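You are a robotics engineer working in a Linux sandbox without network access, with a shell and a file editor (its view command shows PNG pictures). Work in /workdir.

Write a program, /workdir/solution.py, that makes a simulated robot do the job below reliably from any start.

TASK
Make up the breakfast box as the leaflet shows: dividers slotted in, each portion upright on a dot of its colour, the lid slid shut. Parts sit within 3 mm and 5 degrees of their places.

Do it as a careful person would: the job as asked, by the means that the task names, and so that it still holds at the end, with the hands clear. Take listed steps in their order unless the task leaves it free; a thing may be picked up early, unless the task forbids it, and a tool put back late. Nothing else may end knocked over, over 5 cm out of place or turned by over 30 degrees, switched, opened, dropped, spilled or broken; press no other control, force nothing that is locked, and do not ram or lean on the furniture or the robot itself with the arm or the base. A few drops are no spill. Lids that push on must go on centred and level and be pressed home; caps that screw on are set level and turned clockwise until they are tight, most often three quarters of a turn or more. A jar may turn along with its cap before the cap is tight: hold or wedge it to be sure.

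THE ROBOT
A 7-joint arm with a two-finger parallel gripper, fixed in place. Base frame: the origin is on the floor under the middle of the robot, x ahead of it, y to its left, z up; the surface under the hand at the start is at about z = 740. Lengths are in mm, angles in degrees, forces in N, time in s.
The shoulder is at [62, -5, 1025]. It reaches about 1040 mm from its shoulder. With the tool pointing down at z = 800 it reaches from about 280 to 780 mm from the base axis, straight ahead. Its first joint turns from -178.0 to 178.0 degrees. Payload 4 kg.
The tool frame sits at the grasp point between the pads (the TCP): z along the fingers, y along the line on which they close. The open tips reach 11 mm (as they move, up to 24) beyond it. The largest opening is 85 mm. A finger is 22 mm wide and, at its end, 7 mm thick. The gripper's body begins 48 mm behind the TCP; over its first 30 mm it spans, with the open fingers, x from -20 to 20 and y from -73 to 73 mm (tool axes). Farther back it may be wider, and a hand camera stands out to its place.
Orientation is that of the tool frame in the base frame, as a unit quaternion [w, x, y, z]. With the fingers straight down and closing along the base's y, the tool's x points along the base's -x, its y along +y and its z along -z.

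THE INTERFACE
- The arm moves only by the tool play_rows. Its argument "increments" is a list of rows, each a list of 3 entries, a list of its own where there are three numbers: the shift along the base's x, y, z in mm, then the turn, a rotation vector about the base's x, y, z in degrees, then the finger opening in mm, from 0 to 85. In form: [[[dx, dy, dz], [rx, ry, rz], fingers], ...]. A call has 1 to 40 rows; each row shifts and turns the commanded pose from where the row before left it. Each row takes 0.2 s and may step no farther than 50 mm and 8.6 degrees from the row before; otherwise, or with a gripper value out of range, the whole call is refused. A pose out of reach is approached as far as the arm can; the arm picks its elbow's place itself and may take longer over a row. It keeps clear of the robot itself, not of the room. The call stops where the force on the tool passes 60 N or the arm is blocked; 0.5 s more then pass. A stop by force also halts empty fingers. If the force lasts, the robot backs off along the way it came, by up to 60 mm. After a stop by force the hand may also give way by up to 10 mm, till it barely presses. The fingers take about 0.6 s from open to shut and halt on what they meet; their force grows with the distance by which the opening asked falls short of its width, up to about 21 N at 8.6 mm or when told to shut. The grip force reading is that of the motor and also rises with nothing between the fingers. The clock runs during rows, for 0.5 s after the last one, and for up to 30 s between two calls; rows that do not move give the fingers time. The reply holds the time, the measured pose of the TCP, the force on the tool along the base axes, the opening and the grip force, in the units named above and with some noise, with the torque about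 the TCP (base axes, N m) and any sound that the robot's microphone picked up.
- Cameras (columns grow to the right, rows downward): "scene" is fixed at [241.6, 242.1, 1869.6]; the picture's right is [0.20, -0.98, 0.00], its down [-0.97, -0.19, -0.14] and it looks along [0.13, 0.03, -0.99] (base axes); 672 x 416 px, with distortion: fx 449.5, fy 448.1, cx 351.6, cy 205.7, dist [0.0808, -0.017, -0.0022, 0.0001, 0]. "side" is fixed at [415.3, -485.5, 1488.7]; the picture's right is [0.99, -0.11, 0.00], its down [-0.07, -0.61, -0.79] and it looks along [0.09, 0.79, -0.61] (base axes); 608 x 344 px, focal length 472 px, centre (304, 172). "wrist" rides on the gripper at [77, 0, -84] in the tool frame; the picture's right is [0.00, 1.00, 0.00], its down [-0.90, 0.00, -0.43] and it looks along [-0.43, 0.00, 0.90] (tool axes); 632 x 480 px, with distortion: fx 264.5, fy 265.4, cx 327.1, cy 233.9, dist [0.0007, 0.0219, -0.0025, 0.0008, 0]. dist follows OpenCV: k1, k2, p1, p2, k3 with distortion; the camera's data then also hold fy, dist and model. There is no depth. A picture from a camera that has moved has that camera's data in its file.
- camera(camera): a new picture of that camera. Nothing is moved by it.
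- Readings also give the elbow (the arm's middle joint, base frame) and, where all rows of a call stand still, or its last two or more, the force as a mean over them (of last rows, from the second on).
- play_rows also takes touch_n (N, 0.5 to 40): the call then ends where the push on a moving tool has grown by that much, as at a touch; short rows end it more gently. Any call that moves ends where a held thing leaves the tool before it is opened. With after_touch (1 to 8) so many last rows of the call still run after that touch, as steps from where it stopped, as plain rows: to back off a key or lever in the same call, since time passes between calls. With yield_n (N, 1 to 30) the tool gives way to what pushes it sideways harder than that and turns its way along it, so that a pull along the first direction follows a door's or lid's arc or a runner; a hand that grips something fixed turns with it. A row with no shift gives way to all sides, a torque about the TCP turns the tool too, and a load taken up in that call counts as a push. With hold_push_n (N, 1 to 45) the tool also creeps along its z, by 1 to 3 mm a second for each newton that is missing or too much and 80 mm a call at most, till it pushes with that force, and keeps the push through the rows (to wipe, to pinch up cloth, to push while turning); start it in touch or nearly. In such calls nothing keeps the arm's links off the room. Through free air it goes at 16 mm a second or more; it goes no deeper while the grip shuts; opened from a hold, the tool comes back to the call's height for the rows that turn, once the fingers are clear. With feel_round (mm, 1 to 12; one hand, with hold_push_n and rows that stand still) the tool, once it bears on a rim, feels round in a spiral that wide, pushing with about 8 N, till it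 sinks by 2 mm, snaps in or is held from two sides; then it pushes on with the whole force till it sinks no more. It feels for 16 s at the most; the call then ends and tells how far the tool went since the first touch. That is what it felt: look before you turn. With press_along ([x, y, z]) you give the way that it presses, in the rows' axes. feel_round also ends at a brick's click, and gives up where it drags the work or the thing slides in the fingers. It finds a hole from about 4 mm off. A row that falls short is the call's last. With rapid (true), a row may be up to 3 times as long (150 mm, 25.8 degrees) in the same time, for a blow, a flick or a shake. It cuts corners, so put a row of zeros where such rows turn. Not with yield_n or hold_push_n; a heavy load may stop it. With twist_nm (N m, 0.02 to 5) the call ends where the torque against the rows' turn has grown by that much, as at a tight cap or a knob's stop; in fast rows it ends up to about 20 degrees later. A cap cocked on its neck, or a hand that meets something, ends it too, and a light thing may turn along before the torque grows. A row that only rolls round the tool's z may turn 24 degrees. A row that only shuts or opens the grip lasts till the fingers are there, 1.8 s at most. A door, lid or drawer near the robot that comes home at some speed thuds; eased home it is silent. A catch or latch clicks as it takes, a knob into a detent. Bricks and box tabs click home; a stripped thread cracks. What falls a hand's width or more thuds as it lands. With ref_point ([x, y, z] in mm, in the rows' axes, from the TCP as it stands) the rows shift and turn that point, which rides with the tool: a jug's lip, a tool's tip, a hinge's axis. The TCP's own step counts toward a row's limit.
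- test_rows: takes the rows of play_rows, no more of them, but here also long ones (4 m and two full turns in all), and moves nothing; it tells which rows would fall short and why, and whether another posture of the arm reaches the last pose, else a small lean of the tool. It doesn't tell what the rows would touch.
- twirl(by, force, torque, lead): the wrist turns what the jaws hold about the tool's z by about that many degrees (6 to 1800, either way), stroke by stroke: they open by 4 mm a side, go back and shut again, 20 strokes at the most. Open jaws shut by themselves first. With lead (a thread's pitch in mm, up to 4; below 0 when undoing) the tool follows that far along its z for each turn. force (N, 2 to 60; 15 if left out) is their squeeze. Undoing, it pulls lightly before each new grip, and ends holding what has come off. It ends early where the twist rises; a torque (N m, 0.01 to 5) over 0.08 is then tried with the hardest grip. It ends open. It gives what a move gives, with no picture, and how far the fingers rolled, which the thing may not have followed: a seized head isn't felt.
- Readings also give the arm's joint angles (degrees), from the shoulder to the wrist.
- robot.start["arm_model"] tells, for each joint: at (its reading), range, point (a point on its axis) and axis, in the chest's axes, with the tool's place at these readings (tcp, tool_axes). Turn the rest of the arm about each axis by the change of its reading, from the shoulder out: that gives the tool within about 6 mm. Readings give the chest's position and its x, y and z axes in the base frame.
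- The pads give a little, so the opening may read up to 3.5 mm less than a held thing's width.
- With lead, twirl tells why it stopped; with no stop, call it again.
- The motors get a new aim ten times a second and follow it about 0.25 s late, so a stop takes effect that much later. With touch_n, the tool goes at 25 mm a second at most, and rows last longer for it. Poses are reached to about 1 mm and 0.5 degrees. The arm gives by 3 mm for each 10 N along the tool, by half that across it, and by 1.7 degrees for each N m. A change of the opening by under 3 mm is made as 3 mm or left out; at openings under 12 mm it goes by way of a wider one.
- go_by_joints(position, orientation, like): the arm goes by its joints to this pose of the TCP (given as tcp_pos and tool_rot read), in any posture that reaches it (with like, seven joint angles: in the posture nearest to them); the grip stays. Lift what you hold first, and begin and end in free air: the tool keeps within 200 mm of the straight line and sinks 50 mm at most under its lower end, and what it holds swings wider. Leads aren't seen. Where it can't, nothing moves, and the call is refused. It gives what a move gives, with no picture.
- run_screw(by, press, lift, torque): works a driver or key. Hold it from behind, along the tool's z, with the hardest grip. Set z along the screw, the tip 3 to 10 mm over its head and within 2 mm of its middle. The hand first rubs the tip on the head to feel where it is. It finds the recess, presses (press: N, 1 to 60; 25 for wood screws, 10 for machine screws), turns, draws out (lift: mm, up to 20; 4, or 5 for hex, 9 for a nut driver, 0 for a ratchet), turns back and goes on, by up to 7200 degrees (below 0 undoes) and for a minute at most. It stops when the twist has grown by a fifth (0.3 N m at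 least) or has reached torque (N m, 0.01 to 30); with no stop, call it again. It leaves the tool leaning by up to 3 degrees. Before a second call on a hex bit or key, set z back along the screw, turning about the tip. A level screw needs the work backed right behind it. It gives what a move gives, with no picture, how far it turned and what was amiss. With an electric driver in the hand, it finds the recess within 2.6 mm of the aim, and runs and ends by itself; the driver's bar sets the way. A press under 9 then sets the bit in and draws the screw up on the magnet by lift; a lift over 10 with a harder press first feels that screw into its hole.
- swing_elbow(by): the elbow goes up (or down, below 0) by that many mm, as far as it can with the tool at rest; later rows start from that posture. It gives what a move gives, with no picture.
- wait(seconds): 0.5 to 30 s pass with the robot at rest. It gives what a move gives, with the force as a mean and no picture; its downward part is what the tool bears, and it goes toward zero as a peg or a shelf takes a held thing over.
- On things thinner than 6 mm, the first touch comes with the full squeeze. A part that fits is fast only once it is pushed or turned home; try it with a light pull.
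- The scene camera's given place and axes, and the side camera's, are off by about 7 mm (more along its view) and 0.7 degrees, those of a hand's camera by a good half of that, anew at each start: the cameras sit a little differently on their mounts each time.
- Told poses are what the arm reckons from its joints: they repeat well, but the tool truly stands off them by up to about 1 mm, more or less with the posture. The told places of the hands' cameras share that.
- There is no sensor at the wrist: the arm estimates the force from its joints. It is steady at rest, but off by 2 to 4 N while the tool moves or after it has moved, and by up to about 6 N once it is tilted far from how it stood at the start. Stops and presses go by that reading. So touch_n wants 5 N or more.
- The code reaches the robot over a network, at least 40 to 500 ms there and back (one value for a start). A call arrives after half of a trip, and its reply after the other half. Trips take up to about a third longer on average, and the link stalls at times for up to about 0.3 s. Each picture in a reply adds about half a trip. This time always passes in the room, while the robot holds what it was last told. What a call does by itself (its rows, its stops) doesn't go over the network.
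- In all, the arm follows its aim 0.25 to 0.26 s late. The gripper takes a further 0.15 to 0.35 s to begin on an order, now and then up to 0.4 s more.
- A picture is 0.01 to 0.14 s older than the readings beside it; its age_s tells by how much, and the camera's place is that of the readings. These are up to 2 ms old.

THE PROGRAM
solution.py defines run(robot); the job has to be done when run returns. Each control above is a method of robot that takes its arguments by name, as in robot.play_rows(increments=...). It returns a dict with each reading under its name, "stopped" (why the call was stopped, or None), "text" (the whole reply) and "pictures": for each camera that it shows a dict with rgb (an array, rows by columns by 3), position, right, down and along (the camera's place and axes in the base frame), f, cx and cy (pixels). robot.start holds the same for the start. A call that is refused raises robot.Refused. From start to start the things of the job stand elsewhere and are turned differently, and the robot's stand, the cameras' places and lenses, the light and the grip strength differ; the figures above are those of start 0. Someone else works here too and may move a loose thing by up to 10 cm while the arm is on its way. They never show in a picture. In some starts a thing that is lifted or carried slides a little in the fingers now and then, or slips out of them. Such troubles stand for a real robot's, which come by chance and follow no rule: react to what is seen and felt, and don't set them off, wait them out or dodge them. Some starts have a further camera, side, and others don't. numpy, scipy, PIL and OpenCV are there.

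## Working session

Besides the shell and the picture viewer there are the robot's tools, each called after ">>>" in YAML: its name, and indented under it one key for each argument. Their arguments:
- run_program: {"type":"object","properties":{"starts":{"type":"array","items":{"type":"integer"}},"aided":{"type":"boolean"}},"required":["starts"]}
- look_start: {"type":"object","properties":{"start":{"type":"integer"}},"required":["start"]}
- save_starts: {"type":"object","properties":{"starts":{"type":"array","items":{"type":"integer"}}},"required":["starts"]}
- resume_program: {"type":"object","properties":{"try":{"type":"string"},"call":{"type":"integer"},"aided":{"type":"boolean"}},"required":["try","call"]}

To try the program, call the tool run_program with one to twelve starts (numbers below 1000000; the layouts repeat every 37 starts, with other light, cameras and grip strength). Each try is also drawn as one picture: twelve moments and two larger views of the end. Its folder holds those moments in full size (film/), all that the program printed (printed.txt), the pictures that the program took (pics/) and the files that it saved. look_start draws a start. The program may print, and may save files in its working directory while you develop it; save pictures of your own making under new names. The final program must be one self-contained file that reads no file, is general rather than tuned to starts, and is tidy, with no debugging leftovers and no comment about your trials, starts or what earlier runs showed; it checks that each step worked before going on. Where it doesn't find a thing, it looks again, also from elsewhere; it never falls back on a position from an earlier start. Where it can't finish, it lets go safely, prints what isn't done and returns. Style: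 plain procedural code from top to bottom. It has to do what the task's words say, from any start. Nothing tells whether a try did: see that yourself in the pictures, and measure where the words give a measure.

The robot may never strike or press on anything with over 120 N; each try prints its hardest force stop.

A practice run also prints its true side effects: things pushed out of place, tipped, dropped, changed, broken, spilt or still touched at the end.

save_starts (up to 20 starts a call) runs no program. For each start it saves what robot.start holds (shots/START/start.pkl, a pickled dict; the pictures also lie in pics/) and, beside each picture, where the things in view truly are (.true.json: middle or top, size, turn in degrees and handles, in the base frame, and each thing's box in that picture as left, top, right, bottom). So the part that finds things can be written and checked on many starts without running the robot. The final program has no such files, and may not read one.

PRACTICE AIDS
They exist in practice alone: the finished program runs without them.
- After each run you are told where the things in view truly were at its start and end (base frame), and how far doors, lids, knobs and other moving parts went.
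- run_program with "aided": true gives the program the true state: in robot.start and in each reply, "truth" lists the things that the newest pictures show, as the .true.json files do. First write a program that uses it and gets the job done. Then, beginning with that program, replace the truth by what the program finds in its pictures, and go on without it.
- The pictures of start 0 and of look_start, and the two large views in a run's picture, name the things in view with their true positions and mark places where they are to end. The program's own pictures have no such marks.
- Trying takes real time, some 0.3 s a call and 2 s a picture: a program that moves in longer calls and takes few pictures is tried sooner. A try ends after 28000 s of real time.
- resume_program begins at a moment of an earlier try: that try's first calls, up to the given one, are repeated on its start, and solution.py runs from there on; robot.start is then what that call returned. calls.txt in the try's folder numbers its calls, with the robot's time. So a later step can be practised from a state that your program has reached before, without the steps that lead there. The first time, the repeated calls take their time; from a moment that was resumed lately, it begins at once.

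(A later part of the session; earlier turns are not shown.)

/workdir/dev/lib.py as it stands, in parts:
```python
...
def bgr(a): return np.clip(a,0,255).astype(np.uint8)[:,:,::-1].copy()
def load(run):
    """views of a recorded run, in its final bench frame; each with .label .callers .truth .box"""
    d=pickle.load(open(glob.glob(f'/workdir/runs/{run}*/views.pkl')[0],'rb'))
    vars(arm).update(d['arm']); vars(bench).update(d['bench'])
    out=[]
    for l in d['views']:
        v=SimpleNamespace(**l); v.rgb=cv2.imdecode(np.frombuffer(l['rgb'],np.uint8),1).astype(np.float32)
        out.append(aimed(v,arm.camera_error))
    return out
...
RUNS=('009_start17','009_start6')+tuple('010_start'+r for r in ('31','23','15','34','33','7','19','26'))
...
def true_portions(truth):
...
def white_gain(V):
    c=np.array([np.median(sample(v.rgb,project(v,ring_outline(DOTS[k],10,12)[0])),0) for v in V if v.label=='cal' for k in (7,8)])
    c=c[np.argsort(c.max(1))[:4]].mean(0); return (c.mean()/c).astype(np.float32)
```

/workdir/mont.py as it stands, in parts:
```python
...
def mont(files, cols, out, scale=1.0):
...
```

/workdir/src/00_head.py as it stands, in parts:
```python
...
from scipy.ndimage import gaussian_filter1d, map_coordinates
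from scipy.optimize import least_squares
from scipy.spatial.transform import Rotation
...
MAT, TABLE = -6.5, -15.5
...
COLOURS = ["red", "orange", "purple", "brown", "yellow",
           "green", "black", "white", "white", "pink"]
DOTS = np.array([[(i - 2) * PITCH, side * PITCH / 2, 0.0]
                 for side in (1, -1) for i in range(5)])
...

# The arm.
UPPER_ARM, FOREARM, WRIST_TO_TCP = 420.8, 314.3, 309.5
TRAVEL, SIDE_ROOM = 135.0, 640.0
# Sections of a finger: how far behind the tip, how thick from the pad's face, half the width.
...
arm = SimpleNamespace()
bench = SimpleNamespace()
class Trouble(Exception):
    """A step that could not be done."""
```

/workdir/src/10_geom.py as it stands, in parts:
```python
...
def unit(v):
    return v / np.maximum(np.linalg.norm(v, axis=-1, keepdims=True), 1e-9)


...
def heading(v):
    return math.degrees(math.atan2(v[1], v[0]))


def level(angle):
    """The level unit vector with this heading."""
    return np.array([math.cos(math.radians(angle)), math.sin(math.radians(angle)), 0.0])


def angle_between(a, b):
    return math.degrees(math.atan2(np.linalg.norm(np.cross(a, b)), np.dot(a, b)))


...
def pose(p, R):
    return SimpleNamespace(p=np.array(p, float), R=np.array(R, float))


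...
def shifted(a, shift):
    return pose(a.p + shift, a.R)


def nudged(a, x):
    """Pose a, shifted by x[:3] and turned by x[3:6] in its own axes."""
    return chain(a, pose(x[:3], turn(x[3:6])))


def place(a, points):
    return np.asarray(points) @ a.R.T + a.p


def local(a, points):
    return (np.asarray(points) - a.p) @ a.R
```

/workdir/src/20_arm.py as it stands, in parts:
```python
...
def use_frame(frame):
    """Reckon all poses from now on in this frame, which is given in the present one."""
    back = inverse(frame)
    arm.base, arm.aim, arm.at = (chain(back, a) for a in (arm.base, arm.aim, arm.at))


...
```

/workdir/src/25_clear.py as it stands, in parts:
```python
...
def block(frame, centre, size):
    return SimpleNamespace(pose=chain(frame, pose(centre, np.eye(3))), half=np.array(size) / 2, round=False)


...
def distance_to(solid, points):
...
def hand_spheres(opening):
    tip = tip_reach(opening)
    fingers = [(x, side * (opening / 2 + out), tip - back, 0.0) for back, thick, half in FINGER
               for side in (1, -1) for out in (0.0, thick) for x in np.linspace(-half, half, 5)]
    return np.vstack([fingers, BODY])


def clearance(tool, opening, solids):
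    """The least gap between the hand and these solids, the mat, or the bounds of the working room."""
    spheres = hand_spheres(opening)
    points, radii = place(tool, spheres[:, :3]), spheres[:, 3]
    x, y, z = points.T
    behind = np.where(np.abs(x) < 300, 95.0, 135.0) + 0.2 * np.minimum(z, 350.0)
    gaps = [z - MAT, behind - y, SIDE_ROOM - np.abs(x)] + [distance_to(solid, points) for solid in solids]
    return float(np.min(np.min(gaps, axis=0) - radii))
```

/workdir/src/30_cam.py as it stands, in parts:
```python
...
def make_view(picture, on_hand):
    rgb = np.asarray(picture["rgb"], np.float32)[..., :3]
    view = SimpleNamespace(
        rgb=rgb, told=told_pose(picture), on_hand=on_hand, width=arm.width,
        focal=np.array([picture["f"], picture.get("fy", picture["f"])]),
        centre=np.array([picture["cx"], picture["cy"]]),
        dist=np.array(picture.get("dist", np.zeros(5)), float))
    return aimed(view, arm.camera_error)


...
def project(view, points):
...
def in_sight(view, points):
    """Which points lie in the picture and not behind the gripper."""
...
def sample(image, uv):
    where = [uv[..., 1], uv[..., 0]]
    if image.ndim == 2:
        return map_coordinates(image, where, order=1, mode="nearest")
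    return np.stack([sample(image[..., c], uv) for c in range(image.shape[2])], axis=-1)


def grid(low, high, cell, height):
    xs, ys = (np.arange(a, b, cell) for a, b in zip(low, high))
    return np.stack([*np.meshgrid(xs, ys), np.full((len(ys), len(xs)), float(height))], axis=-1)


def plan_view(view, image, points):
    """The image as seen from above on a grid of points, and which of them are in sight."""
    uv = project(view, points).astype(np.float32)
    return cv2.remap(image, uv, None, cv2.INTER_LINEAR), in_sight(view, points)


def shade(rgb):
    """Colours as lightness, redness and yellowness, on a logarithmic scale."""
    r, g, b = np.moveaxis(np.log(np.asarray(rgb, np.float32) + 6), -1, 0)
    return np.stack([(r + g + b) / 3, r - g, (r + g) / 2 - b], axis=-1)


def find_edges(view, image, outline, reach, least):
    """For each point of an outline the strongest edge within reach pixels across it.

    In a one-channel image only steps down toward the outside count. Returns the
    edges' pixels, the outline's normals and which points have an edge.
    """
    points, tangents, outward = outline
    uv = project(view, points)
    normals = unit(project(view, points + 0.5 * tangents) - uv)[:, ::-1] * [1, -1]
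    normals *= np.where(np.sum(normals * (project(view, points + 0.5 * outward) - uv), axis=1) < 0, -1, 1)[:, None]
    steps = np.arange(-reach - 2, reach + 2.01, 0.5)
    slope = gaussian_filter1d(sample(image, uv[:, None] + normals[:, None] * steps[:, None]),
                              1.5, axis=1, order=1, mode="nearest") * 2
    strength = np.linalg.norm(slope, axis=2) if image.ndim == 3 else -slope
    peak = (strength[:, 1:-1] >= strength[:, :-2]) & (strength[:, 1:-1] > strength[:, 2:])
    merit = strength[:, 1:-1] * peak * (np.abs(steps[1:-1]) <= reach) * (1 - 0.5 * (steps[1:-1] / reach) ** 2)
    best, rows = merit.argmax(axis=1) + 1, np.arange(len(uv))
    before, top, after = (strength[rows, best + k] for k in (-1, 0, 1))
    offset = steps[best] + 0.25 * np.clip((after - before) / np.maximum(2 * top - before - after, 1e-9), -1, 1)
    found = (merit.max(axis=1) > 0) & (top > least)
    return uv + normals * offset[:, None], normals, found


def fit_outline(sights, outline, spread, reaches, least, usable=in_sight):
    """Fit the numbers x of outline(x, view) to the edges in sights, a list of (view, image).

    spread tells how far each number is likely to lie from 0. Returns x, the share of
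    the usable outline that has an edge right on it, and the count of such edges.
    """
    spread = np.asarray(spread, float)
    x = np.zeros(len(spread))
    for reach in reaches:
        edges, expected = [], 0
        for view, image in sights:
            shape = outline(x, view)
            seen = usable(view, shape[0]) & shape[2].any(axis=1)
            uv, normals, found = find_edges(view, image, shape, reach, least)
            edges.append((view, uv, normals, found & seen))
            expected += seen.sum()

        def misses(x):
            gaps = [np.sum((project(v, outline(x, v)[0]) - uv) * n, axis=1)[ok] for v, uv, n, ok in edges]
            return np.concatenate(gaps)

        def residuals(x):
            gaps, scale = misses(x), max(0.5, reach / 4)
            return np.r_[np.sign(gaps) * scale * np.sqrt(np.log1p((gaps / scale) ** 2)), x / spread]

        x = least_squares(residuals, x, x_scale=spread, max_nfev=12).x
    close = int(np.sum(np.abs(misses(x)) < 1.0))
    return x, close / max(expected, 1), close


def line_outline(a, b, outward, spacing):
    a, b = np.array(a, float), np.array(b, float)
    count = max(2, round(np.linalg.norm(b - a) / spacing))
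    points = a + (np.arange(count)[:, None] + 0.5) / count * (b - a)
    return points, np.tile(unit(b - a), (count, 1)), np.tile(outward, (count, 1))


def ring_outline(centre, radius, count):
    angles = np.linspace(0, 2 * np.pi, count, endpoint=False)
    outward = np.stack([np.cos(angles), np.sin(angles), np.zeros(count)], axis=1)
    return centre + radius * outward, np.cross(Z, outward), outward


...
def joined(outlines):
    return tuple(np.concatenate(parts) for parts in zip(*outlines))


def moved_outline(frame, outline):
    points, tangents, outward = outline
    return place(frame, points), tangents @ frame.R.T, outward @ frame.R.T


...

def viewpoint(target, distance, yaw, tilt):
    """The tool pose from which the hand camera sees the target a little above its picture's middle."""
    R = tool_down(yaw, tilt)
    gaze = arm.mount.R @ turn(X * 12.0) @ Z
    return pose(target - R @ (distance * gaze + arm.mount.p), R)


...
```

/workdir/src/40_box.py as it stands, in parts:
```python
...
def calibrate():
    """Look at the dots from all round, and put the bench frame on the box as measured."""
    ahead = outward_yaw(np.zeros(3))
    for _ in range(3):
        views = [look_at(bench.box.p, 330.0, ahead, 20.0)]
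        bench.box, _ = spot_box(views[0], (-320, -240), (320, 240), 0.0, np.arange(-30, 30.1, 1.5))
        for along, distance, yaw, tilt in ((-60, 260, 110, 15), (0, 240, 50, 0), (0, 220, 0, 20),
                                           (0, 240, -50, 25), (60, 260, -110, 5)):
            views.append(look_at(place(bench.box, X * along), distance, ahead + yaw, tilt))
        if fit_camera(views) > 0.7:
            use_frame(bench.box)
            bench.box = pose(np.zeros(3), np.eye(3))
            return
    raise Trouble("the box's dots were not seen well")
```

View /workdir/v/a.png

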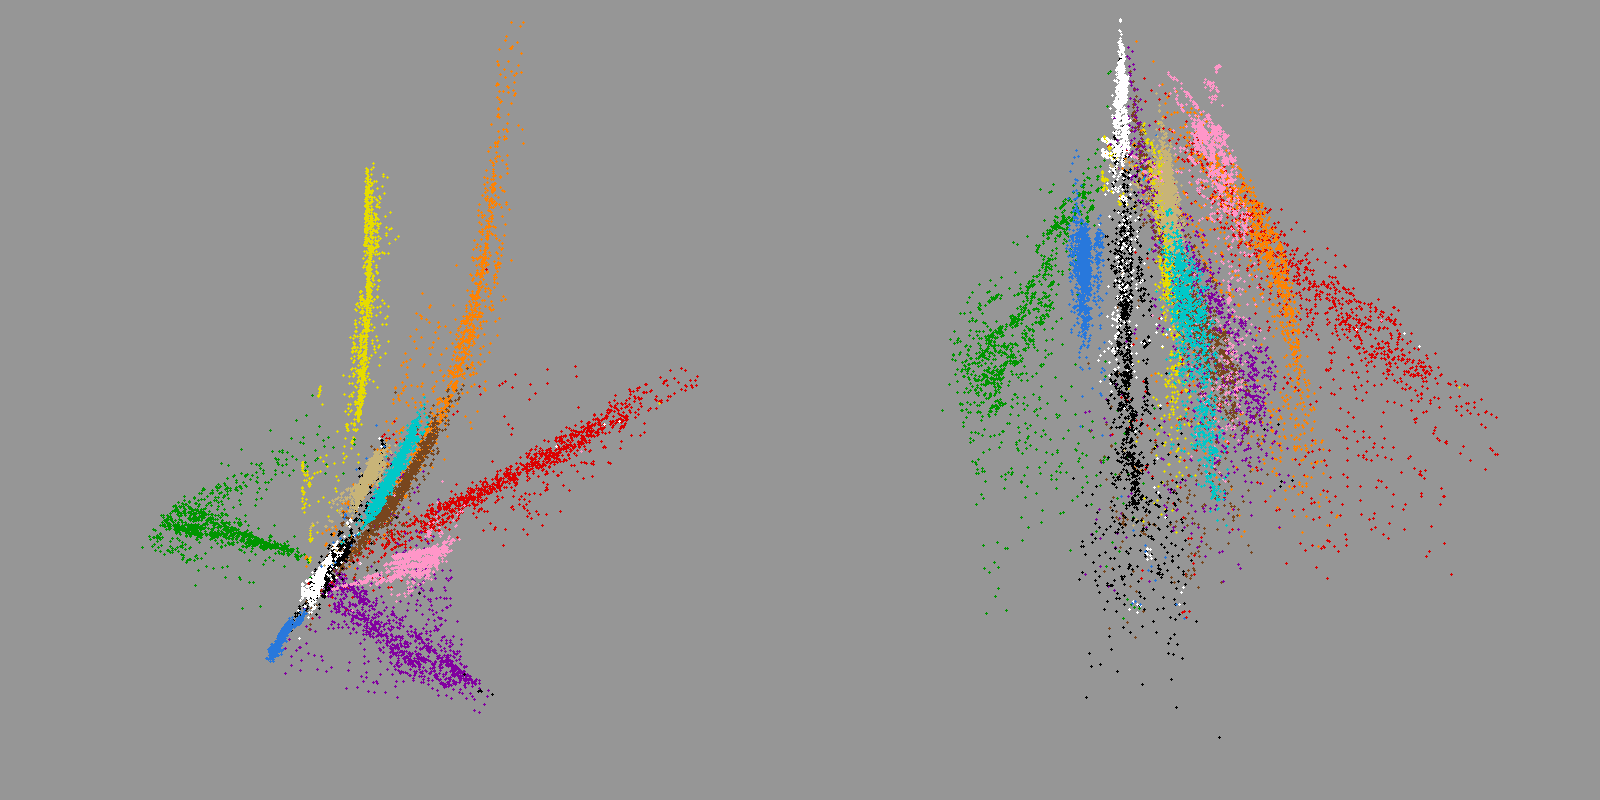

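```bash
cd /workdir; python3 - <<'E'
s=open('src/00_head.py').read()
s=s.replace('''
# The arm.
''','''
# Each surface's palest and deepest tone, against white and the picture's middle lightness.
TONES = {"red": ((0.15, 0.35, 0.13), (-0.7, 1.25, 0.63)), "orange": ((0.3, 0.38, 0.52), (-0.35, 0.66, 1.6)),
         "purple": ((0.1, 0.12, -0.12), (-0.6, 0.5, -0.45)), "brown": ((-0.1, 0.16, 0.16), (-0.75, 0.35, 0.46)),
         "yellow": ((0.25, 0.11, 0.68), (-0.1, 0.15, 1.35)), "green": ((0.1, -0.2, 0.05), (-0.55, -0.6, 0.15)),
         "black": ((-0.15, -0.02, -0.04), (-1.4, 0.03, 0.02)), "white": ((0.75, -0.02, -0.04), (0.15, -0.04, -0.06)),
         "pink": ((0.5, 0.24, -0.02), (-0.1, 0.39, 0.02)), "mat": ((0.05, -0.13, -0.21), (-0.3, -0.21, -0.33)),
         "table": ((0.4, 0.1, 0.24), (-0.1, 0.18, 0.4)), "box": ((0.35, 0.13, 0.42), (-0.5, 0.27, 0.75))}

# The portions: radius and height by colour. Those in JARS have a white label and a rounded foot.
PORTIONS = {"red": (19.0, 46.0), "orange": (19.0, 46.0), "purple": (19.0, 46.0), "brown": (19.0, 46.0),
            "yellow": (18.5, 46.0), "green": (18.5, 44.0), "black": (18.5, 44.0),
            "white": (18.5, 40.0), "pink": (18.5, 40.0)}
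JARS = ("red", "orange", "purple", "brown")

# The arm.
''')
s=s.replace("TRAVEL, SIDE_ROOM = 135.0, 640.0","TRAVEL = 135.0")
open('src/00_head.py','w').write(s)
s=open('src/25_clear.py').read()
a=s.index('def clearance')
s=s[:a]+'''def clearance(tool, opening, solids, ground=MAT):
    """The least gap between the hand and these solids, the ground, the leaflet, or the walls and cabinet."""
    spheres = hand_spheres(opening)
    points, radii = place(tool, spheres[:, :3]), spheres[:, 3]
    x, y, z = points.T
    gaps = [z - np.where(radii > 0, MAT + 6, ground),
            np.where(np.abs(x) < 300, 95.0, 135.0) + 0.2 * np.minimum(z, 350.0) - y,
            x + 520.0,
            np.hypot(np.maximum(560.0 - x, 0), np.maximum(195.0 - z, 0))]
    gaps += [distance_to(solid, points) for solid in solids]
    return float(np.min(np.min(gaps, axis=0) - radii))


'''
open('src/25_clear.py','w').write(s)
s=open('src/30_cam.py').read()
s=s.replace("rgb=rgb, told=","rgb=rgb, maps=None, told=")
s=s.replace('''def find_edges(''','''def colour_maps(view):
    """For each kind of surface, how likely it is at each pixel."""
    if view.maps is None:
        tone = shade(cv2.GaussianBlur(view.rgb, (0, 0), 0.8) * arm.gain)
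        tone[..., 0] -= np.median(tone[:260, :, 0])
        spread = np.float32([0.22, 0.04, 0.06])
        likes = {}
        for name, ends in TONES.items():
            pale, deep = np.float32(ends) / spread
            offset, span = tone / spread - pale, deep - pale
            offset -= np.clip(offset @ span / (span @ span), 0, 1)[..., None] * span
            likes[name] = (1 + np.sum(offset * offset, axis=-1) / 4) ** -3
        total = sum(likes.values()) + 0.002
        view.maps = {name: like / total for name, like in likes.items()}
    return view.maps


def mean_plan(views, image_of, points):
    """The mean of the plan views of image_of(view) over the views that see each point."""
    plans = [plan_view(view, image_of(view), points) for view in views]
    return sum(image * seen for image, seen in plans) / np.maximum(sum(seen for _, seen in plans), 1)


def find_edges(''')
s=s.replace('''def viewpoint(''','''def peaks(scores, points, count, apart, least):
    """The grid indices of the highest scores that lie this far apart."""
    scores = scores.copy()
    for _ in range(count):
        spot = np.unravel_index(scores.argmax(), scores.shape)
        if scores[spot] < least:
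            return
        yield spot
        scores[np.linalg.norm(points - points[spot], axis=-1) < apart] = -np.inf


def viewpoint(''')
open('src/30_cam.py','w').write(s)
s=open('src/40_box.py').read()
s=s.replace('''            use_frame(bench.box)
            bench.box = pose(np.zeros(3), np.eye(3))
            return
    raise Trouble("the box's dots''','''            whites = np.array([sample(view.rgb, project(view, place(bench.box, dot + 10 * level(angle))))
                               for view in views for dot in DOTS[7:9] for angle in range(0, 360, 45)])
            white = np.median(whites[np.argsort(whites.max(axis=1))[:32]], axis=0)
            arm.gain = np.float32(white.mean() / white)
            use_frame(bench.box)
            bench.box = pose(np.zeros(3), np.eye(3))
            return
    raise Trouble("the box's dots''')
open('src/40_box.py','w').write(s)
E
cat > src/60_portion_sight.py <<'E'
# ------------------------------------------------------ seeing the portions

def stand(centre, axis):
    """A portion's pose: its z runs from the foot to the top, its y is level."""
    across = unit(np.cross(Z, axis)) if abs(axis[2]) < 0.9999 else Y
    across = unit(across - axis * (across @ axis))
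    return pose(centre, np.array([np.cross(across, axis), across, axis]).T)


def lowest(colour, at):
    radius, height = PORTIONS[colour]
    rise = abs(at.R[2, 2])
    return at.p[2] - rise * height / 2 - math.sqrt(max(0.0, 1 - rise ** 2)) * radius


def portion_outline(colour, at, eye):
    """A portion's rims and the two lines that bound its side; only those in view point outward."""
    radius, height = PORTIONS[colour]
    eye = local(at, eye)
    parts = []
    for end in (1, -1):
        rim = radius - (2.0 if end < 0 and colour in JARS else 0.0)
        points, tangents, outward = ring_outline(Z * end * height / 2, rim, 32)
        face_seen, side_seen = end * eye[2] > height / 2, outward @ eye > radius
        shown = (side_seen != face_seen) | (side_seen & (end > 0))
        parts.append((points, tangents, (outward + Z * end) * shown[:, None]))
    reach = math.hypot(*eye[:2])
    for side in (1, -1):
        outward = level(heading(eye) + side * math.degrees(math.acos(min(radius / reach, 1.0))))
        parts.append(line_outline(radius * outward - Z * (height / 2 - 4), radius * outward + Z * (height / 2 - 1),
                                  outward * (reach > 2 * radius), 4.0))
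    return moved_outline(at, joined(parts))


def fit_portion(views, colour, at, spread, reaches, usable=in_sight):
    """Fit a portion to the edges in the views; spread is for its shift in the frame's and its turn in its own axes."""
    def posed(x):
        return nudged(shifted(at, x[:3]), [0, 0, 0, x[3], x[4], 0])

    x, share, _ = fit_outline([(view, view.rgb) for view in views],
                              lambda x, view: portion_outline(colour, posed(x), view.camera.p),
                              spread, reaches, 2.5, usable)
    return posed(x), share


def colour_scores(views, colour, centres, axes):
    """How well portions with these centres and axes cover their colour, and no more than that."""
    radius, height = PORTIONS[colour]
    middle = centres.mean(axis=0)
    patch = grid((-45, -45), (46, 46), 3.0, 0.0).reshape(-1, 3)
    total, weight = np.zeros(len(centres)), np.full(len(centres), 10.0)
    for view in views:
        frame = stand(middle, unit(view.camera.p - middle))
        seen = in_sight(view, place(frame, patch))
        if seen.mean() < 0.3:
            continue
        maps, uv = colour_maps(view), project(view, place(frame, patch[seen]))
        own = sample(maps[colour], uv)
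        merit = own - sum(sample(maps[name], uv) for name in ("mat", "table", "box")) * 0.7
        if colour in JARS:
            merit += 0.5 * sample(maps["white"], uv)
        facing = axes @ frame.R
        along = unit(facing[:, :2] + [1e-6, 0])
        offset = np.float32(patch[seen][None, :, :2] - local(frame, centres)[:, None, :2])
        length = np.abs(offset[..., 0] * along[:, :1] + offset[..., 1] * along[:, 1:])
        width = np.abs(offset[..., 1] * along[:, :1] - offset[..., 0] * along[:, 1:])
        outside = np.maximum(width - radius, length - np.hypot(facing[:, :1], facing[:, 1:2]) * height / 2
                             - np.abs(facing[:, 2:]) * np.sqrt(np.maximum(radius ** 2 - width ** 2, 0)))
        cover = np.clip(0.5 - outside / 3, 0, 1)
        total += cover @ merit - (np.clip(3.0 - outside / 3, 0, 1) - cover) @ own
        weight += cover.sum(axis=1)
    return total / weight


def colour_score(views, colour, at):
    return float(colour_scores(views, colour, at.p[None], at.R[None, :, 2])[0])


def portion_near(views, colour, spot):
    """The pose of a portion near this spot, standing or lying, and a score for it."""
    radius, height = PORTIONS[colour]
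    views = [view for view in views if in_sight(view, spot[None])[0]]
    guesses = []
    for axes, rise in (([Z], height / 2), ([level(angle) for angle in range(0, 180, 20)], radius)):
        centres = np.vstack([grid(spot[:2] - 12, spot[:2] + 13, 4.0, ground + rise).reshape(-1, 3)
                             for ground in (MAT, TABLE)])
        centres, axes = np.repeat(centres, len(axes), axis=0), np.tile(axes, (len(centres), 1))
        scores = colour_scores(views, colour, centres, axes)
        best = scores.argmax()
        if scores[best] > 0.1:
            at, share = fit_portion(views, colour, stand(centres[best], axes[best]), [5, 5, 5, 10, 10], (6, 4, 2, 2))
            guesses.append((colour_score(views, colour, at) + share, stand(at.p, at.R[:, 2])))
    return max(guesses, key=lambda guess: guess[0], default=(0.0, None))


def spot_portions(views, colour, count, taken):
    """Up to count portions of a colour, best first, leaving out the solids that are taken."""
    points = grid((-480, -300), (640, 150), 4.0, 20.0)
    cover = cv2.blur(mean_plan(views, lambda view: colour_maps(view)[colour], points), (7, 7))
    cover -= 0.7 * cv2.blur(cover, (21, 21))
    for solid in taken:
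        cover[distance_to(solid, points) < 8] = 0
    found = sorted((portion_near(views, colour, points[spot]) for spot in peaks(cover, points, count + 2, 30.0, 0.12)),
                   key=lambda guess: -guess[0])
    kept = []
    for score, at in found:
        if score > 0.7 and all(np.linalg.norm(at.p - other.p) > 28 for other in kept):
            kept.append(at)
    return kept[:count], [score for score, _ in found]


E
cd dev; sed -i 's/v=SimpleNamespace(\*\*l);/v=SimpleNamespace(maps=None,**l);/' lib.py
cat > t11.py <<'E'
from lib import *
import time
for r in RUNS[int(sys.argv[1]):int(sys.argv[2])]:
    V=load(r); arm.gain=white_gain(V); t0=time.time()
    S=[v for v in V if v.label=='survey' and v.on_hand]
    T=true_portions(V[0].truth); I=pose(np.zeros(3),np.eye(3))
    taken=[block(I,(0,0,30),(332,140,62)),block(I,(0,-150,10),(330,220,40))]
    print(r)
    for c in PORTIONS:
        found,sc=spot_portions(S,c,2 if c=='white' else 1,taken)
        for t in T:
            if t[0]!=c: continue
            if not found: print('  MISSING',c,np.round(sc,2)); continue
            f=min(found,key=lambda f:np.linalg.norm(f.p-t[1])); ang=angle_between(f.R[:,2],t[2]); ang=min(ang,180-ang)
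            if np.linalg.norm(f.p-t[1])>2 or ang>4 or sc[len(found)-1]<1.1 or (len(sc)>len(found) and sc[len(found)]>.7): print('  ',c,t[5],f.p-t[1],round(ang,1),np.round(sc,2))
    print('   time',round(time.time()-t0,1))
E
python3 t11.py 0 5 > o1 & python3 t11.py 5 10 > o2; wait; cat o1 o2
```

```text
009_start17
   red 0 [-2.7   1.27 -1.98] 4.6 [1.31 0.98 0.78]
   purple 90 [-0.99  0.79 -0.64] 2.9 [1.36 1.27]
   yellow 0 [-0.89  1.26 -0.05] 1.9 [1.59 1.58]
   black 0 [ 15.17 -69.92  -1.81] 88.7 [0.91 0.91 0.78]
   white 90 [ 0.4   0.1  -0.99] 2.9 [1.57 1.41 1.05 0.9 ]
   white 0 [-0.81  1.02  0.34] 2.0 [1.57 1.41 1.05 0.9 ]
   pink 90 [-0.07 -0.08 -1.35] 3.0 [1.51 0.88 0.  ]
   time 12.2
009_start6
   red 0 [ 0.41 -0.33 -0.96] 1.8 [1.42 0.93 0.  ]
   orange 0 [ 1.47 -0.2  -2.2 ] 1.4 [1.24]
   purple 90 [ 1.36 -0.7  -1.46] 2.9 [1.31 0.81]
   brown 0 [-0.36 -3.02  2.8 ] 5.3 [1.24 0.   0.  ]
   green 0 [ 1.12 -0.16 -0.68] 2.6 [1.59 0.86 0.47]
   black 0 [-226.92 -253.49  -13.39] 85.9 [1.71 0.79 0.73]
   white 0 [ 1.06 -0.97  0.91] 0.3 [1.6  1.44 1.13 0.98]
   white 0 [-0.46 -0.85  0.18] 3.0 [1.6  1.44 1.13 0.98]
   time 12.2
010_start31
   red 0 [ 0.36  1.55 -1.6 ] 1.1 [1.3  1.01]
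   orange 90 [ 0.97  2.74 -3.52] 2.0 [1.25 0.  ]
   purple 0 [-1.08  0.82  1.89] 1.0 [1.2 0.9]
   yellow 16 [ 0.66  1.25 -0.22] 1.9 [1.67 1.03]
   green 90 [ 0.27  1.85 -0.62] 1.7 [1.53 0.91 0.52]
   black 0 [-261.95  -83.7    -4.42] 87.7 [1.48 0.98 0.78]
   white 0 [-0.51  2.68 -0.2 ] 2.4 [1.53 1.36 0.63 0.52]
   time 11.0
010_start23
   red 0 [-0.17 -1.38  0.18] 2.0 [1.43 0.87]
   orange 0 [-0.61  1.82 -1.88] 4.3 [1.27]
   purple 0 [-1.66 -1.61 -4.61] 1.8 [1.36]
   brown 0 [ 0.55  0.24 -0.67] 3.4 [1.3 1.3 0. ]
   yellow 90 [-0.25  1.17 -0.4 ] 2.6 [1.72 0.87]
   green 90 [-0.17  0.97 -0.52] 1.6 [1.62 1.08 0.6 ]
   black 0 [ -73.11 -324.05   -0.08] 19.5 [1.13 0.87 0.85]
   time 11.3
010_start15
   red 0 [ 0.76 -0.2  -1.67] 3.3 [1.34 0.95 0.69]
   orange 90 [ 0.64 -1.84 -3.31] 1.3 [1.15 0.74]
   purple 0 [-0.16 -1.05 -2.63] 1.5 [1.31]
   brown 0 [-2.92 -0.7  -0.36] 4.1 [1.24 0.   0.  ]
   yellow 0 [-0.11  1.46 -1.28] 2.6 [1.36 1.35]
   green 0 [-2.05 -2.27  0.4 ] 4.4 [1.39 0.   0.  ]
   black 0 [-0.26 -1.98 -1.23] 1.4 [1.44 1.07 0.75]
   white 0 [ 0.2   1.05 -0.99] 2.9 [1.37 1.33 0.96 0.54]
   white 0 [ 0.19 -1.12 -0.99] 2.3 [1.37 1.33 0.96 0.54]
   pink 90 [ 0.57 -2.9  -0.38] 5.6 [1.21]
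   time 11.5
010_start34
   red 0 [-0.24  2.71 -3.27] 5.8 [1.3 0.8]
   purple 0 [-2.31  2.01 -3.68] 1.2 [1.22 0.  ]
   brown 0 [-0.49  1.01 -1.81] 1.8 [1.27 0.7  0.  ]
   green 90 [ 0.72  0.33 -0.11] 1.7 [1.64 1.25 0.61]
   black 0 [ 0.03 -0.02  0.47] 2.1 [1.44 1.33 1.  ]
   white 0 [-2.77  3.08  0.13] 10.6 [1.56 1.22 1.11 0.93]
   white 19 [ 0.78  1.06 -0.45] 3.2 [1.56 1.22 1.11 0.93]
   pink 0 [ 0.01  0.57 -0.18] 1.0 [1.61 0.86 0.  ]
   time 12.1
010_start33
   red 0 [ 1.25 -0.04 -1.92] 2.1 [1.44 1.03]
  MISSING orange [0.]
   purple 0 [-128.49 -146.98    1.64] 2.6 [1.42 1.34]
   brown 90 [  49.7  -138.74    8.1 ] 88.5 [1.05 0.74 0.6 ]
  MISSING yellow []
   green 90 [ 1.87  0.16 -0.32] 2.4 [1.39 1.17 0.  ]
   black 0 [1.33 1.57 0.15] 1.4 [1.49 0.94 0.86]
   white 0 [ 0.67  1.92 -0.75] 4.1 [1.13 1.1  0.79 0.77]
   white 0 [0.38 0.56 0.12] 3.0 [1.13 1.1  0.79 0.77]
   time 9.9
010_start7
   red 0 [ 0.04  1.03 -1.33] 2.6 [1.37 0.96 0.64]
   orange 0 [-1.33  3.55 -3.91] 3.7 [1.32 0.75]
   yellow 0 [ 0.44  1.04 -0.11] 2.0 [1.68 0.97]
   green 0 [-0.02  0.58 -0.37] 0.6 [1.52 0.86 0.  ]
   black 90 [ 0.08  1.46 -1.33] 1.9 [1.38 0.93 0.91]
   white 0 [-0.25  0.19  0.14] 1.6 [1.53 1.5  0.88 0.8 ]
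   white 0 [-0.39 -0.09  0.52] 2.4 [1.53 1.5  0.88 0.8 ]
   time 13.0
010_start19
   red 0 [-0.48 -0.52 -0.76] 1.6 [1.4  0.92 0.  ]
   orange 0 [-1.51  1.05 -1.1 ] 1.4 [1.37 0.89]
   purple 90 [ 0.08  0.49 -1.96] 4.1 [1.16 0.  ]
   brown 0 [-2.6  -1.5  -4.03] 2.0 [1.23 0.   0.  ]
   yellow 0 [-2.24  0.68 -0.42] 2.0 [1.48 1.48]
   black 0 [-0.88  0.   -0.13] 1.5 [1.28 0.96 0.9 ]
   pink 0 [-0.87  0.57 -0.47] 1.6 [1.63 1.3 ]
   time 12.0
010_start26
   red 0 [-1.86 -0.87 -1.52] 3.2 [1.32 1.  ]
   orange 0 [-1.05  0.61 -1.26] 1.0 [1.34 0.7 ]
   purple 0 [ 0.59  2.62 -2.66] 2.1 [1.3]
   brown 0 [-2.36 -1.79 -2.72] 5.5 [1.3  0.73 0.  ]
   yellow 0 [-1.08  0.65  0.27] 2.2 [1.4 1.4]
   black 90 [-0.13  0.4  -0.3 ] 2.7 [1.4  0.94 0.86]
   white 0 [-0.05 -0.02  1.65] 1.6 [1.64 1.61 1.02 0.7 ]
   white 0 [-0.29  0.12  1.08] 1.0 [1.64 1.61 1.02 0.7 ]
   time 10.0
```

```bash
cd /workdir/dev; cat > t12.py <<'E'
from lib import *
col=dict(red=(0,0,220),orange=(0,130,255),purple=(160,0,130),brown=(30,70,120),yellow=(0,220,230),green=(0,150,0),black=(0,0,0),white=(255,255,255),pink=(200,150,255),mat=(220,120,40),table=(120,180,200),box=(90,150,150))
ims=[]
for r,ks in (('010_start33',(0,2)),('010_start31',(0,1)),('009_start6',(1,3))):
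    V=load(r); arm.gain=white_gain(V)
    S=[v for v in V if v.label=='survey' and v.on_hand]
    for k in ks:
        v=S[k]; M=colour_maps(v)
        ims+=[bgr(v.rgb)[:380],sum(M[c][...,None]*np.array(col[c]) for c in col).astype(np.uint8)[:380]]
mont(ims,4,'../v/a.png',0.75)
E
python3 t12.py
```

```text
(no output)
```

View /workdir/v/a.png

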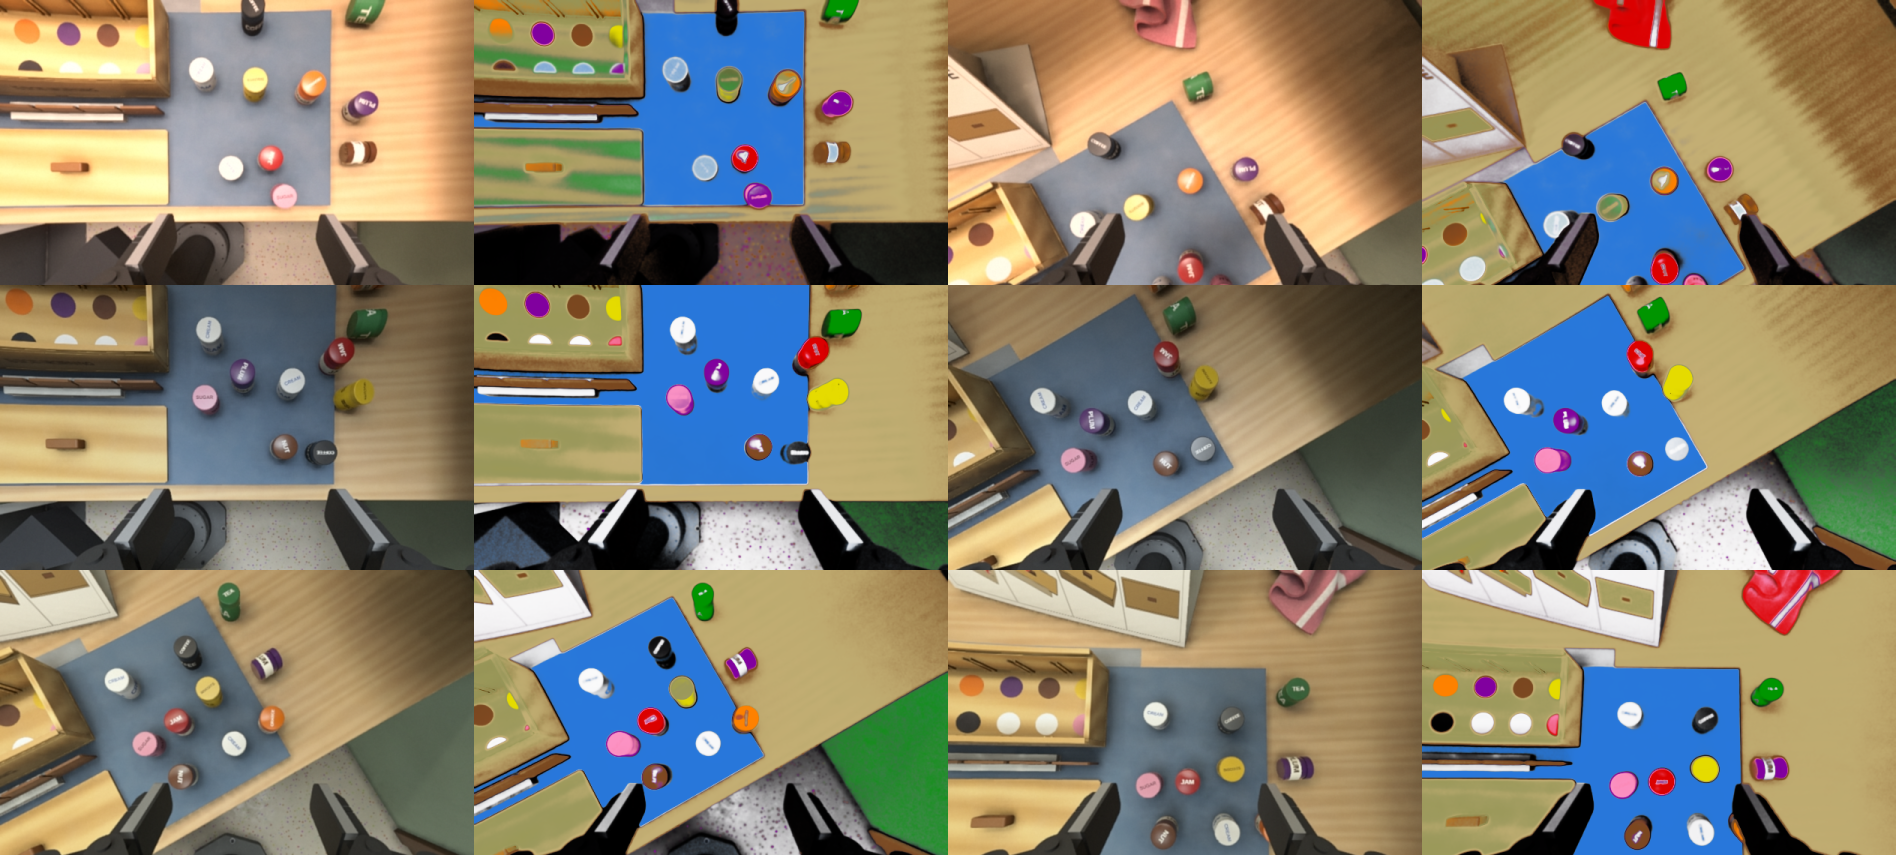

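```bash
cd /workdir; python3 - <<'E'
s=open('src/30_cam.py').read()
a=s.index('def colour_maps'); b=s.index('def mean_plan')
s=s[:a]+'''def unshade(tones):
    light, red, yellow = np.moveaxis(tones, -1, 0)
    return np.exp(np.stack([light + red / 2 + yellow / 3, light - red / 2 + yellow / 3, light - 2 * yellow / 3], -1)) - 6


def colour_maps(view):
    """For each kind of surface, how likely it is at each pixel; bright tones clip as they do in the picture."""
    if view.maps is None:
        spread = np.float32([0.2, 0.04, 0.06])
        tone = shade(cv2.GaussianBlur(view.rgb, (0, 0), 0.8) * arm.gain)
        middle = np.median(tone[:260, :, 0])
        pixels = (tone / spread).reshape(-1, 3)
        likes = {}
        for name, (pale, deep) in TONES.items():
            tones = np.vstack([np.linspace(pale, deep, 12) + X * (middle + more) for more in (-0.15, 0.1, 0.3)])
            tones = shade(np.clip(unshade(tones), 0, 255 * arm.gain)) / spread
            gaps = np.min(np.sum(tones ** 2, axis=1)[:, None] - 2 * tones @ pixels.T, axis=0) + np.sum(pixels ** 2, axis=1)
            likes[name] = ((1 + np.maximum(gaps, 0) / 4) ** -3).reshape(tone.shape[:2])
        total = sum(likes.values()) + 0.002
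        view.maps = {name: like / total for name, like in likes.items()}
    return view.maps


'''+s[b:]
s=s.replace("return x, close / max(expected, 1), close","return x, close / (expected + 8), close")
open('src/30_cam.py','w').write(s)
s=open('src/00_head.py').read()
s=s.replace('"yellow": ((0.25, 0.11, 0.68)','"yellow": ((0.35, 0.09, 0.52)').replace('"black": ((-0.15, -0.02','"black": ((-0.1, -0.02').replace('(0.15, -0.04, -0.06))','(0.2, -0.04, -0.06))')
s=s.replace('"box": ((0.35, 0.13, 0.42), (-0.5, 0.27, 0.75))','"box": ((0.45, 0.12, 0.38), (-0.5, 0.27, 0.75))')
s=s.replace("from scipy.optimize import least_squares","from scipy.optimize import least_squares, linear_sum_assignment")
open('src/00_head.py','w').write(s)
s=open('src/60_portion_sight.py').read()
a=s.index('def portion_near')
s=s[:a]+'''def colour_shares(views, at):
    """How much of a portion at this pose shows each colour."""
    inner = place(at, np.vstack([ring_outline(Z * height, 13.0, 12)[0] for height in (-14, 0, 12, 19)]))
    pixels = [(colour_maps(view), project(view, inner[in_sight(view, inner)])) for view in views]
    return {colour: float(np.mean(np.concatenate([sample(maps[colour], uv) for maps, uv in pixels] + [[0.0]])))
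            for colour in PORTIONS}


def rested(views, colour, at, grounds):
    """Fit a portion again as it must rest: upright or on its side on the nearest ground, unless it leans."""
    lean = angle_between(at.R[:, 2] * np.sign(at.R[2, 2]), Z)
    if 10 < lean < 75:
        return at
    upright = lean <= 10
    at = stand(at.p, Z if upright else unit(at.R[:, 2] * [1, 1, 0]))
    low = lowest(colour, at)
    at = shifted(at, Z * (min(grounds, key=lambda ground: abs(ground - low)) - low))
    return fit_portion(views, colour, at, [3, 3, 0.01, 0.01 if upright else 5, 0.01], (3, 2))[0]


def portion_near(views, colour, spot):
    """The pose of a portion of about this colour near a spot, standing or lying, and a score for it."""
    radius, height = PORTIONS[colour]
    guesses = []
    for axes, rise in (([Z], height / 2), ([level(angle) for angle in range(0, 180, 20)], radius)):
        centres = np.vstack([grid(spot[:2] - 12, spot[:2] + 13, 4.0, ground + rise).reshape(-1, 3)
                             for ground in (MAT, TABLE)])
        centres, axes = np.repeat(centres, len(axes), axis=0), np.tile(axes, (len(centres), 1))
        scores = colour_scores(views, colour, centres, axes)
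        best = scores.argmax()
        if scores[best] > -0.1:
            at, share = fit_portion(views, colour, stand(centres[best], axes[best]), [5, 5, 3, 8, 8], (6, 4, 2, 2))
            afloat = max(0.0, lowest(colour, at) - 5, TABLE - 5 - lowest(colour, at))
            guesses.append((colour_score(views, colour, at) + share - afloat / 10, stand(at.p, at.R[:, 2])))
    return max(guesses, key=lambda guess: guess[0], default=(0.0, None))


def spot_portions(views, colours, taken):
    """A pose or None for each portion in this list of colours, leaving out the solids that are taken."""
    points = grid((-480, -275), (640, 125), 4.0, 20.0)
    free = np.all([distance_to(solid, points) > 8 for solid in taken], axis=0)
    guesses = []
    for colour in dict.fromkeys(colours):
        cover = cv2.blur(mean_plan(views, lambda view: colour_maps(view)[colour], points), (7, 7))
        cover = (cover - 0.7 * cv2.blur(cover, (21, 21))) * free
        for spot in peaks(cover, points, colours.count(colour) + 2, 30.0, max(0.06, 0.35 * cover.max())):
            near = [view for view in views if in_sight(view, points[spot][None])[0]]
            score, at = portion_near(near, colour, points[spot])
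            guesses.append((score * min(1.0, 0.4 + 0.3 * len(near)), at, near))
    things = []
    for score, at, near in sorted(guesses, key=lambda guess: -guess[0]):
        if score > 0.55 and all(np.linalg.norm(at.p - other.p) > 30 for _, other, _ in things):
            things.append((score, at, near))
    shares = [colour_shares(near, at) for _, at, near in things]
    merit = np.array([[score * math.sqrt(share[colour]) for (score, _, _), share in zip(things, shares)]
                      for colour in colours])
    poses = [None] * len(colours)
    for row, column in zip(*linear_sum_assignment(merit, maximize=True)):
        if merit[row, column] > 0.35:
            _, at, near = things[column]
            at = fit_portion(near, colours[row], at, [3, 3, 3, 8, 8], (3, 2))[0]
            poses[row] = rested(near, colours[row], stand(at.p, at.R[:, 2]), (MAT, TABLE))
    bench.dbg = merit, things
    return poses


'''
open('src/60_portion_sight.py','w').write(s)
E
cd dev; cat > t11.py <<'E'
from lib import *
import time
for r in RUNS[int(sys.argv[1]):int(sys.argv[2])]:
    V=load(r); arm.gain=white_gain(V); t0=time.time()
    S=[v for v in V if v.label=='survey' and v.on_hand]
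    T=true_portions(V[0].truth); I=pose(np.zeros(3),np.eye(3))
    taken=[block(I,(0,0,30),(332,140,62)),block(I,(0,-150,10),(330,220,40))]
    P=spot_portions(S,COLOURS,taken); merit,things=bench.dbg
    print(r,'merit',merit.max(1),'scores',np.round([t[0] for t in things],2),'time',round(time.time()-t0,1))
    for t in T:
        found=[p for c,p in zip(COLOURS,P) if c==t[0] and p is not None]
        if not found: print('  MISSING',t[0]); continue
        f=min(found,key=lambda f:np.linalg.norm(f.p-t[1])); ang=angle_between(f.R[:,2],t[2]); ang=min(ang,180-ang)
        if np.linalg.norm(f.p-t[1])>2 or ang>4: print('  ',t[0],t[5],f.p-t[1],round(ang,1))
E
export OMP_NUM_THREADS=1; python3 t11.py 0 5 > o1 & python3 t11.py 5 10 > o2; wait; cat o1 o2
```

```text
009_start17 merit [1.21 1.31 1.03 1.15 1.47 1.52 1.08 1.29 1.29 1.39] scores [1.59 1.57 1.47 1.45 1.42 1.31 1.3  1.29 1.28 1.27 0.86 0.82 0.61] time 11.4
009_start6 merit [1.25 1.28 0.97 0.94 1.28 1.51 1.08 1.12 1.12 1.55] scores [1.61 1.57 1.41 1.4  1.37 1.35 1.3  1.23 1.21 1.15 0.92 0.86] time 12.2
010_start31 merit [1.14 0.88 1.   1.02 1.63 1.44 0.98 1.35 1.35 1.3 ] scores [1.64 1.51 1.45 1.45 1.3  1.27 1.26 1.23 1.2  1.17] time 12.2
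010_start23 merit [1.29 1.17 1.26 1.07 1.67 1.52 1.12 1.3  1.3  1.59] scores [1.68 1.64 1.56 1.48 1.41 1.4  1.4  1.35 1.28 1.25] time 11.9
   purple 0 [-2.   -2.33 -9.2 ] 0.0
010_start15 merit [1.24 0.84 1.17 1.05 1.21 1.32 1.33 0.94 0.94 0.95] scores [1.41 1.36 1.33 1.32 1.27 1.18 1.18 1.18 1.18 1.11 0.56] time 12.6
   orange 90 [-0.43 -1.67 -1.04] 1.2
   brown 0 [-1.65 -0.78 -1.04] 0.0
   green 0 [-2.   -1.5  -1.04] 0.0
   black 0 [-0.46 -2.05 -1.04] 0.0
   pink 90 [ 0.92 -2.64 -0.54] 1.0
010_start34 merit [1.16 1.08 0.97 0.95 1.37 1.55 1.2  1.1  1.1  1.39] scores [1.62 1.55 1.49 1.42 1.38 1.29 1.26 1.2  1.17 1.15 0.74 0.69] time 12.6
   white 0 [-2.84  3.03 -0.25] 10.2
010_start33 merit [1.37 0.61 1.04 0.42 0.27 1.09 1.3  0.42 0.42 0.99] scores [1.46 1.45 1.34 1.24 1.24 0.95 0.81 0.73 0.6  0.59 0.56] time 11.3
   brown 90 [ 5.41  0.96 -0.39] 1.1
  MISSING yellow
   green 90 [ 2.05  0.56 -0.89] 2.0
   black 0 [ 1.36  1.43 -0.39] 0.0
010_start7 merit [1.28 1.15 0.91 1.18 1.42 1.45 1.28 0.98 0.98 1.4 ] scores [1.57 1.53 1.49 1.39 1.36 1.31 1.28 1.25 1.24 1.08 0.61] time 11.6
010_start19 merit [1.29 1.16 0.85 1.01 1.29 1.39 1.08 1.13 1.13 1.49] scores [1.61 1.46 1.43 1.39 1.37 1.29 1.26 1.26 1.19 1.06] time 12.2
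010_start26 merit [1.22 1.1  0.93 1.15 1.35 1.38 1.25 1.4  1.4  1.54] scores [1.63 1.5  1.49 1.47 1.45 1.35 1.3  1.28 1.21 1.08] time 10.6
```

```bash
cd /workdir/dev; cat > t12.py <<'E'
from lib import *
col=dict(red=(0,0,220),orange=(0,130,255),purple=(160,0,130),brown=(30,70,120),yellow=(0,220,230),green=(0,150,0),black=(0,0,0),white=(255,255,255),pink=(200,150,255),mat=(220,120,40),table=(120,180,200),box=(90,150,150))
ims=[]
for r,ks in (('010_start33',(0,1,3)),):
    V=load(r); arm.gain=white_gain(V)
    S=[v for v in V if v.label=='survey' and v.on_hand]
    for k in ks:
        v=S[k]; M=colour_maps(v)
        ims+=[bgr(v.rgb)[:330],sum(M[c][...,None]*np.array(col[c]) for c in col).astype(np.uint8)[:330]]
        print(np.median(shade(v.rgb)[:260,:,0]))
        for c,p,a,r_,h,tl in true_portions(V[0].truth):
            q=ring_outline(p+a*h/2,14,12)[0]
            if in_sight(v,q).all(): print('  ',c,np.median(sample(v.rgb,project(v,q)),0))
mont(ims,2,'../v/a.png',1.2)
E
python3 t12.py
```

```text
5.150906
   red [249.83  97.21  89.22]
   orange [255.   173.33  87.83]
   purple [144.76  89.26 132.96]
   brown [187.5  127.47  85.96]
   yellow [255.   254.05 159.44]
   white [254.93 254.82 245.32]
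   white [254.74 254.64 241.49]
   pink [255.   209.54 214.19]
5.1118436
   red [252.88 107.07  97.98]
   orange [255.   189.4  117.69]
   purple [163.11 110.11 148.09]
   brown [181.05 130.47 100.94]
   yellow [255.   254.3  154.98]
   black [102.02  86.7   77.81]
   white [254.99 254.9  247.96]
   pink [255.   209.62 214.19]
5.0851455
   red [154.78  54.57  47.55]
   orange [254.57 160.8   84.11]
   purple [129.35  77.33 122.32]
   yellow [255.   247.24 199.  ]
   green [ 98.8  143.61  85.26]
   black [160.81 140.65 129.29]
   white [255.   248.32 229.55]
   white [254.91 236.21 214.92]
```

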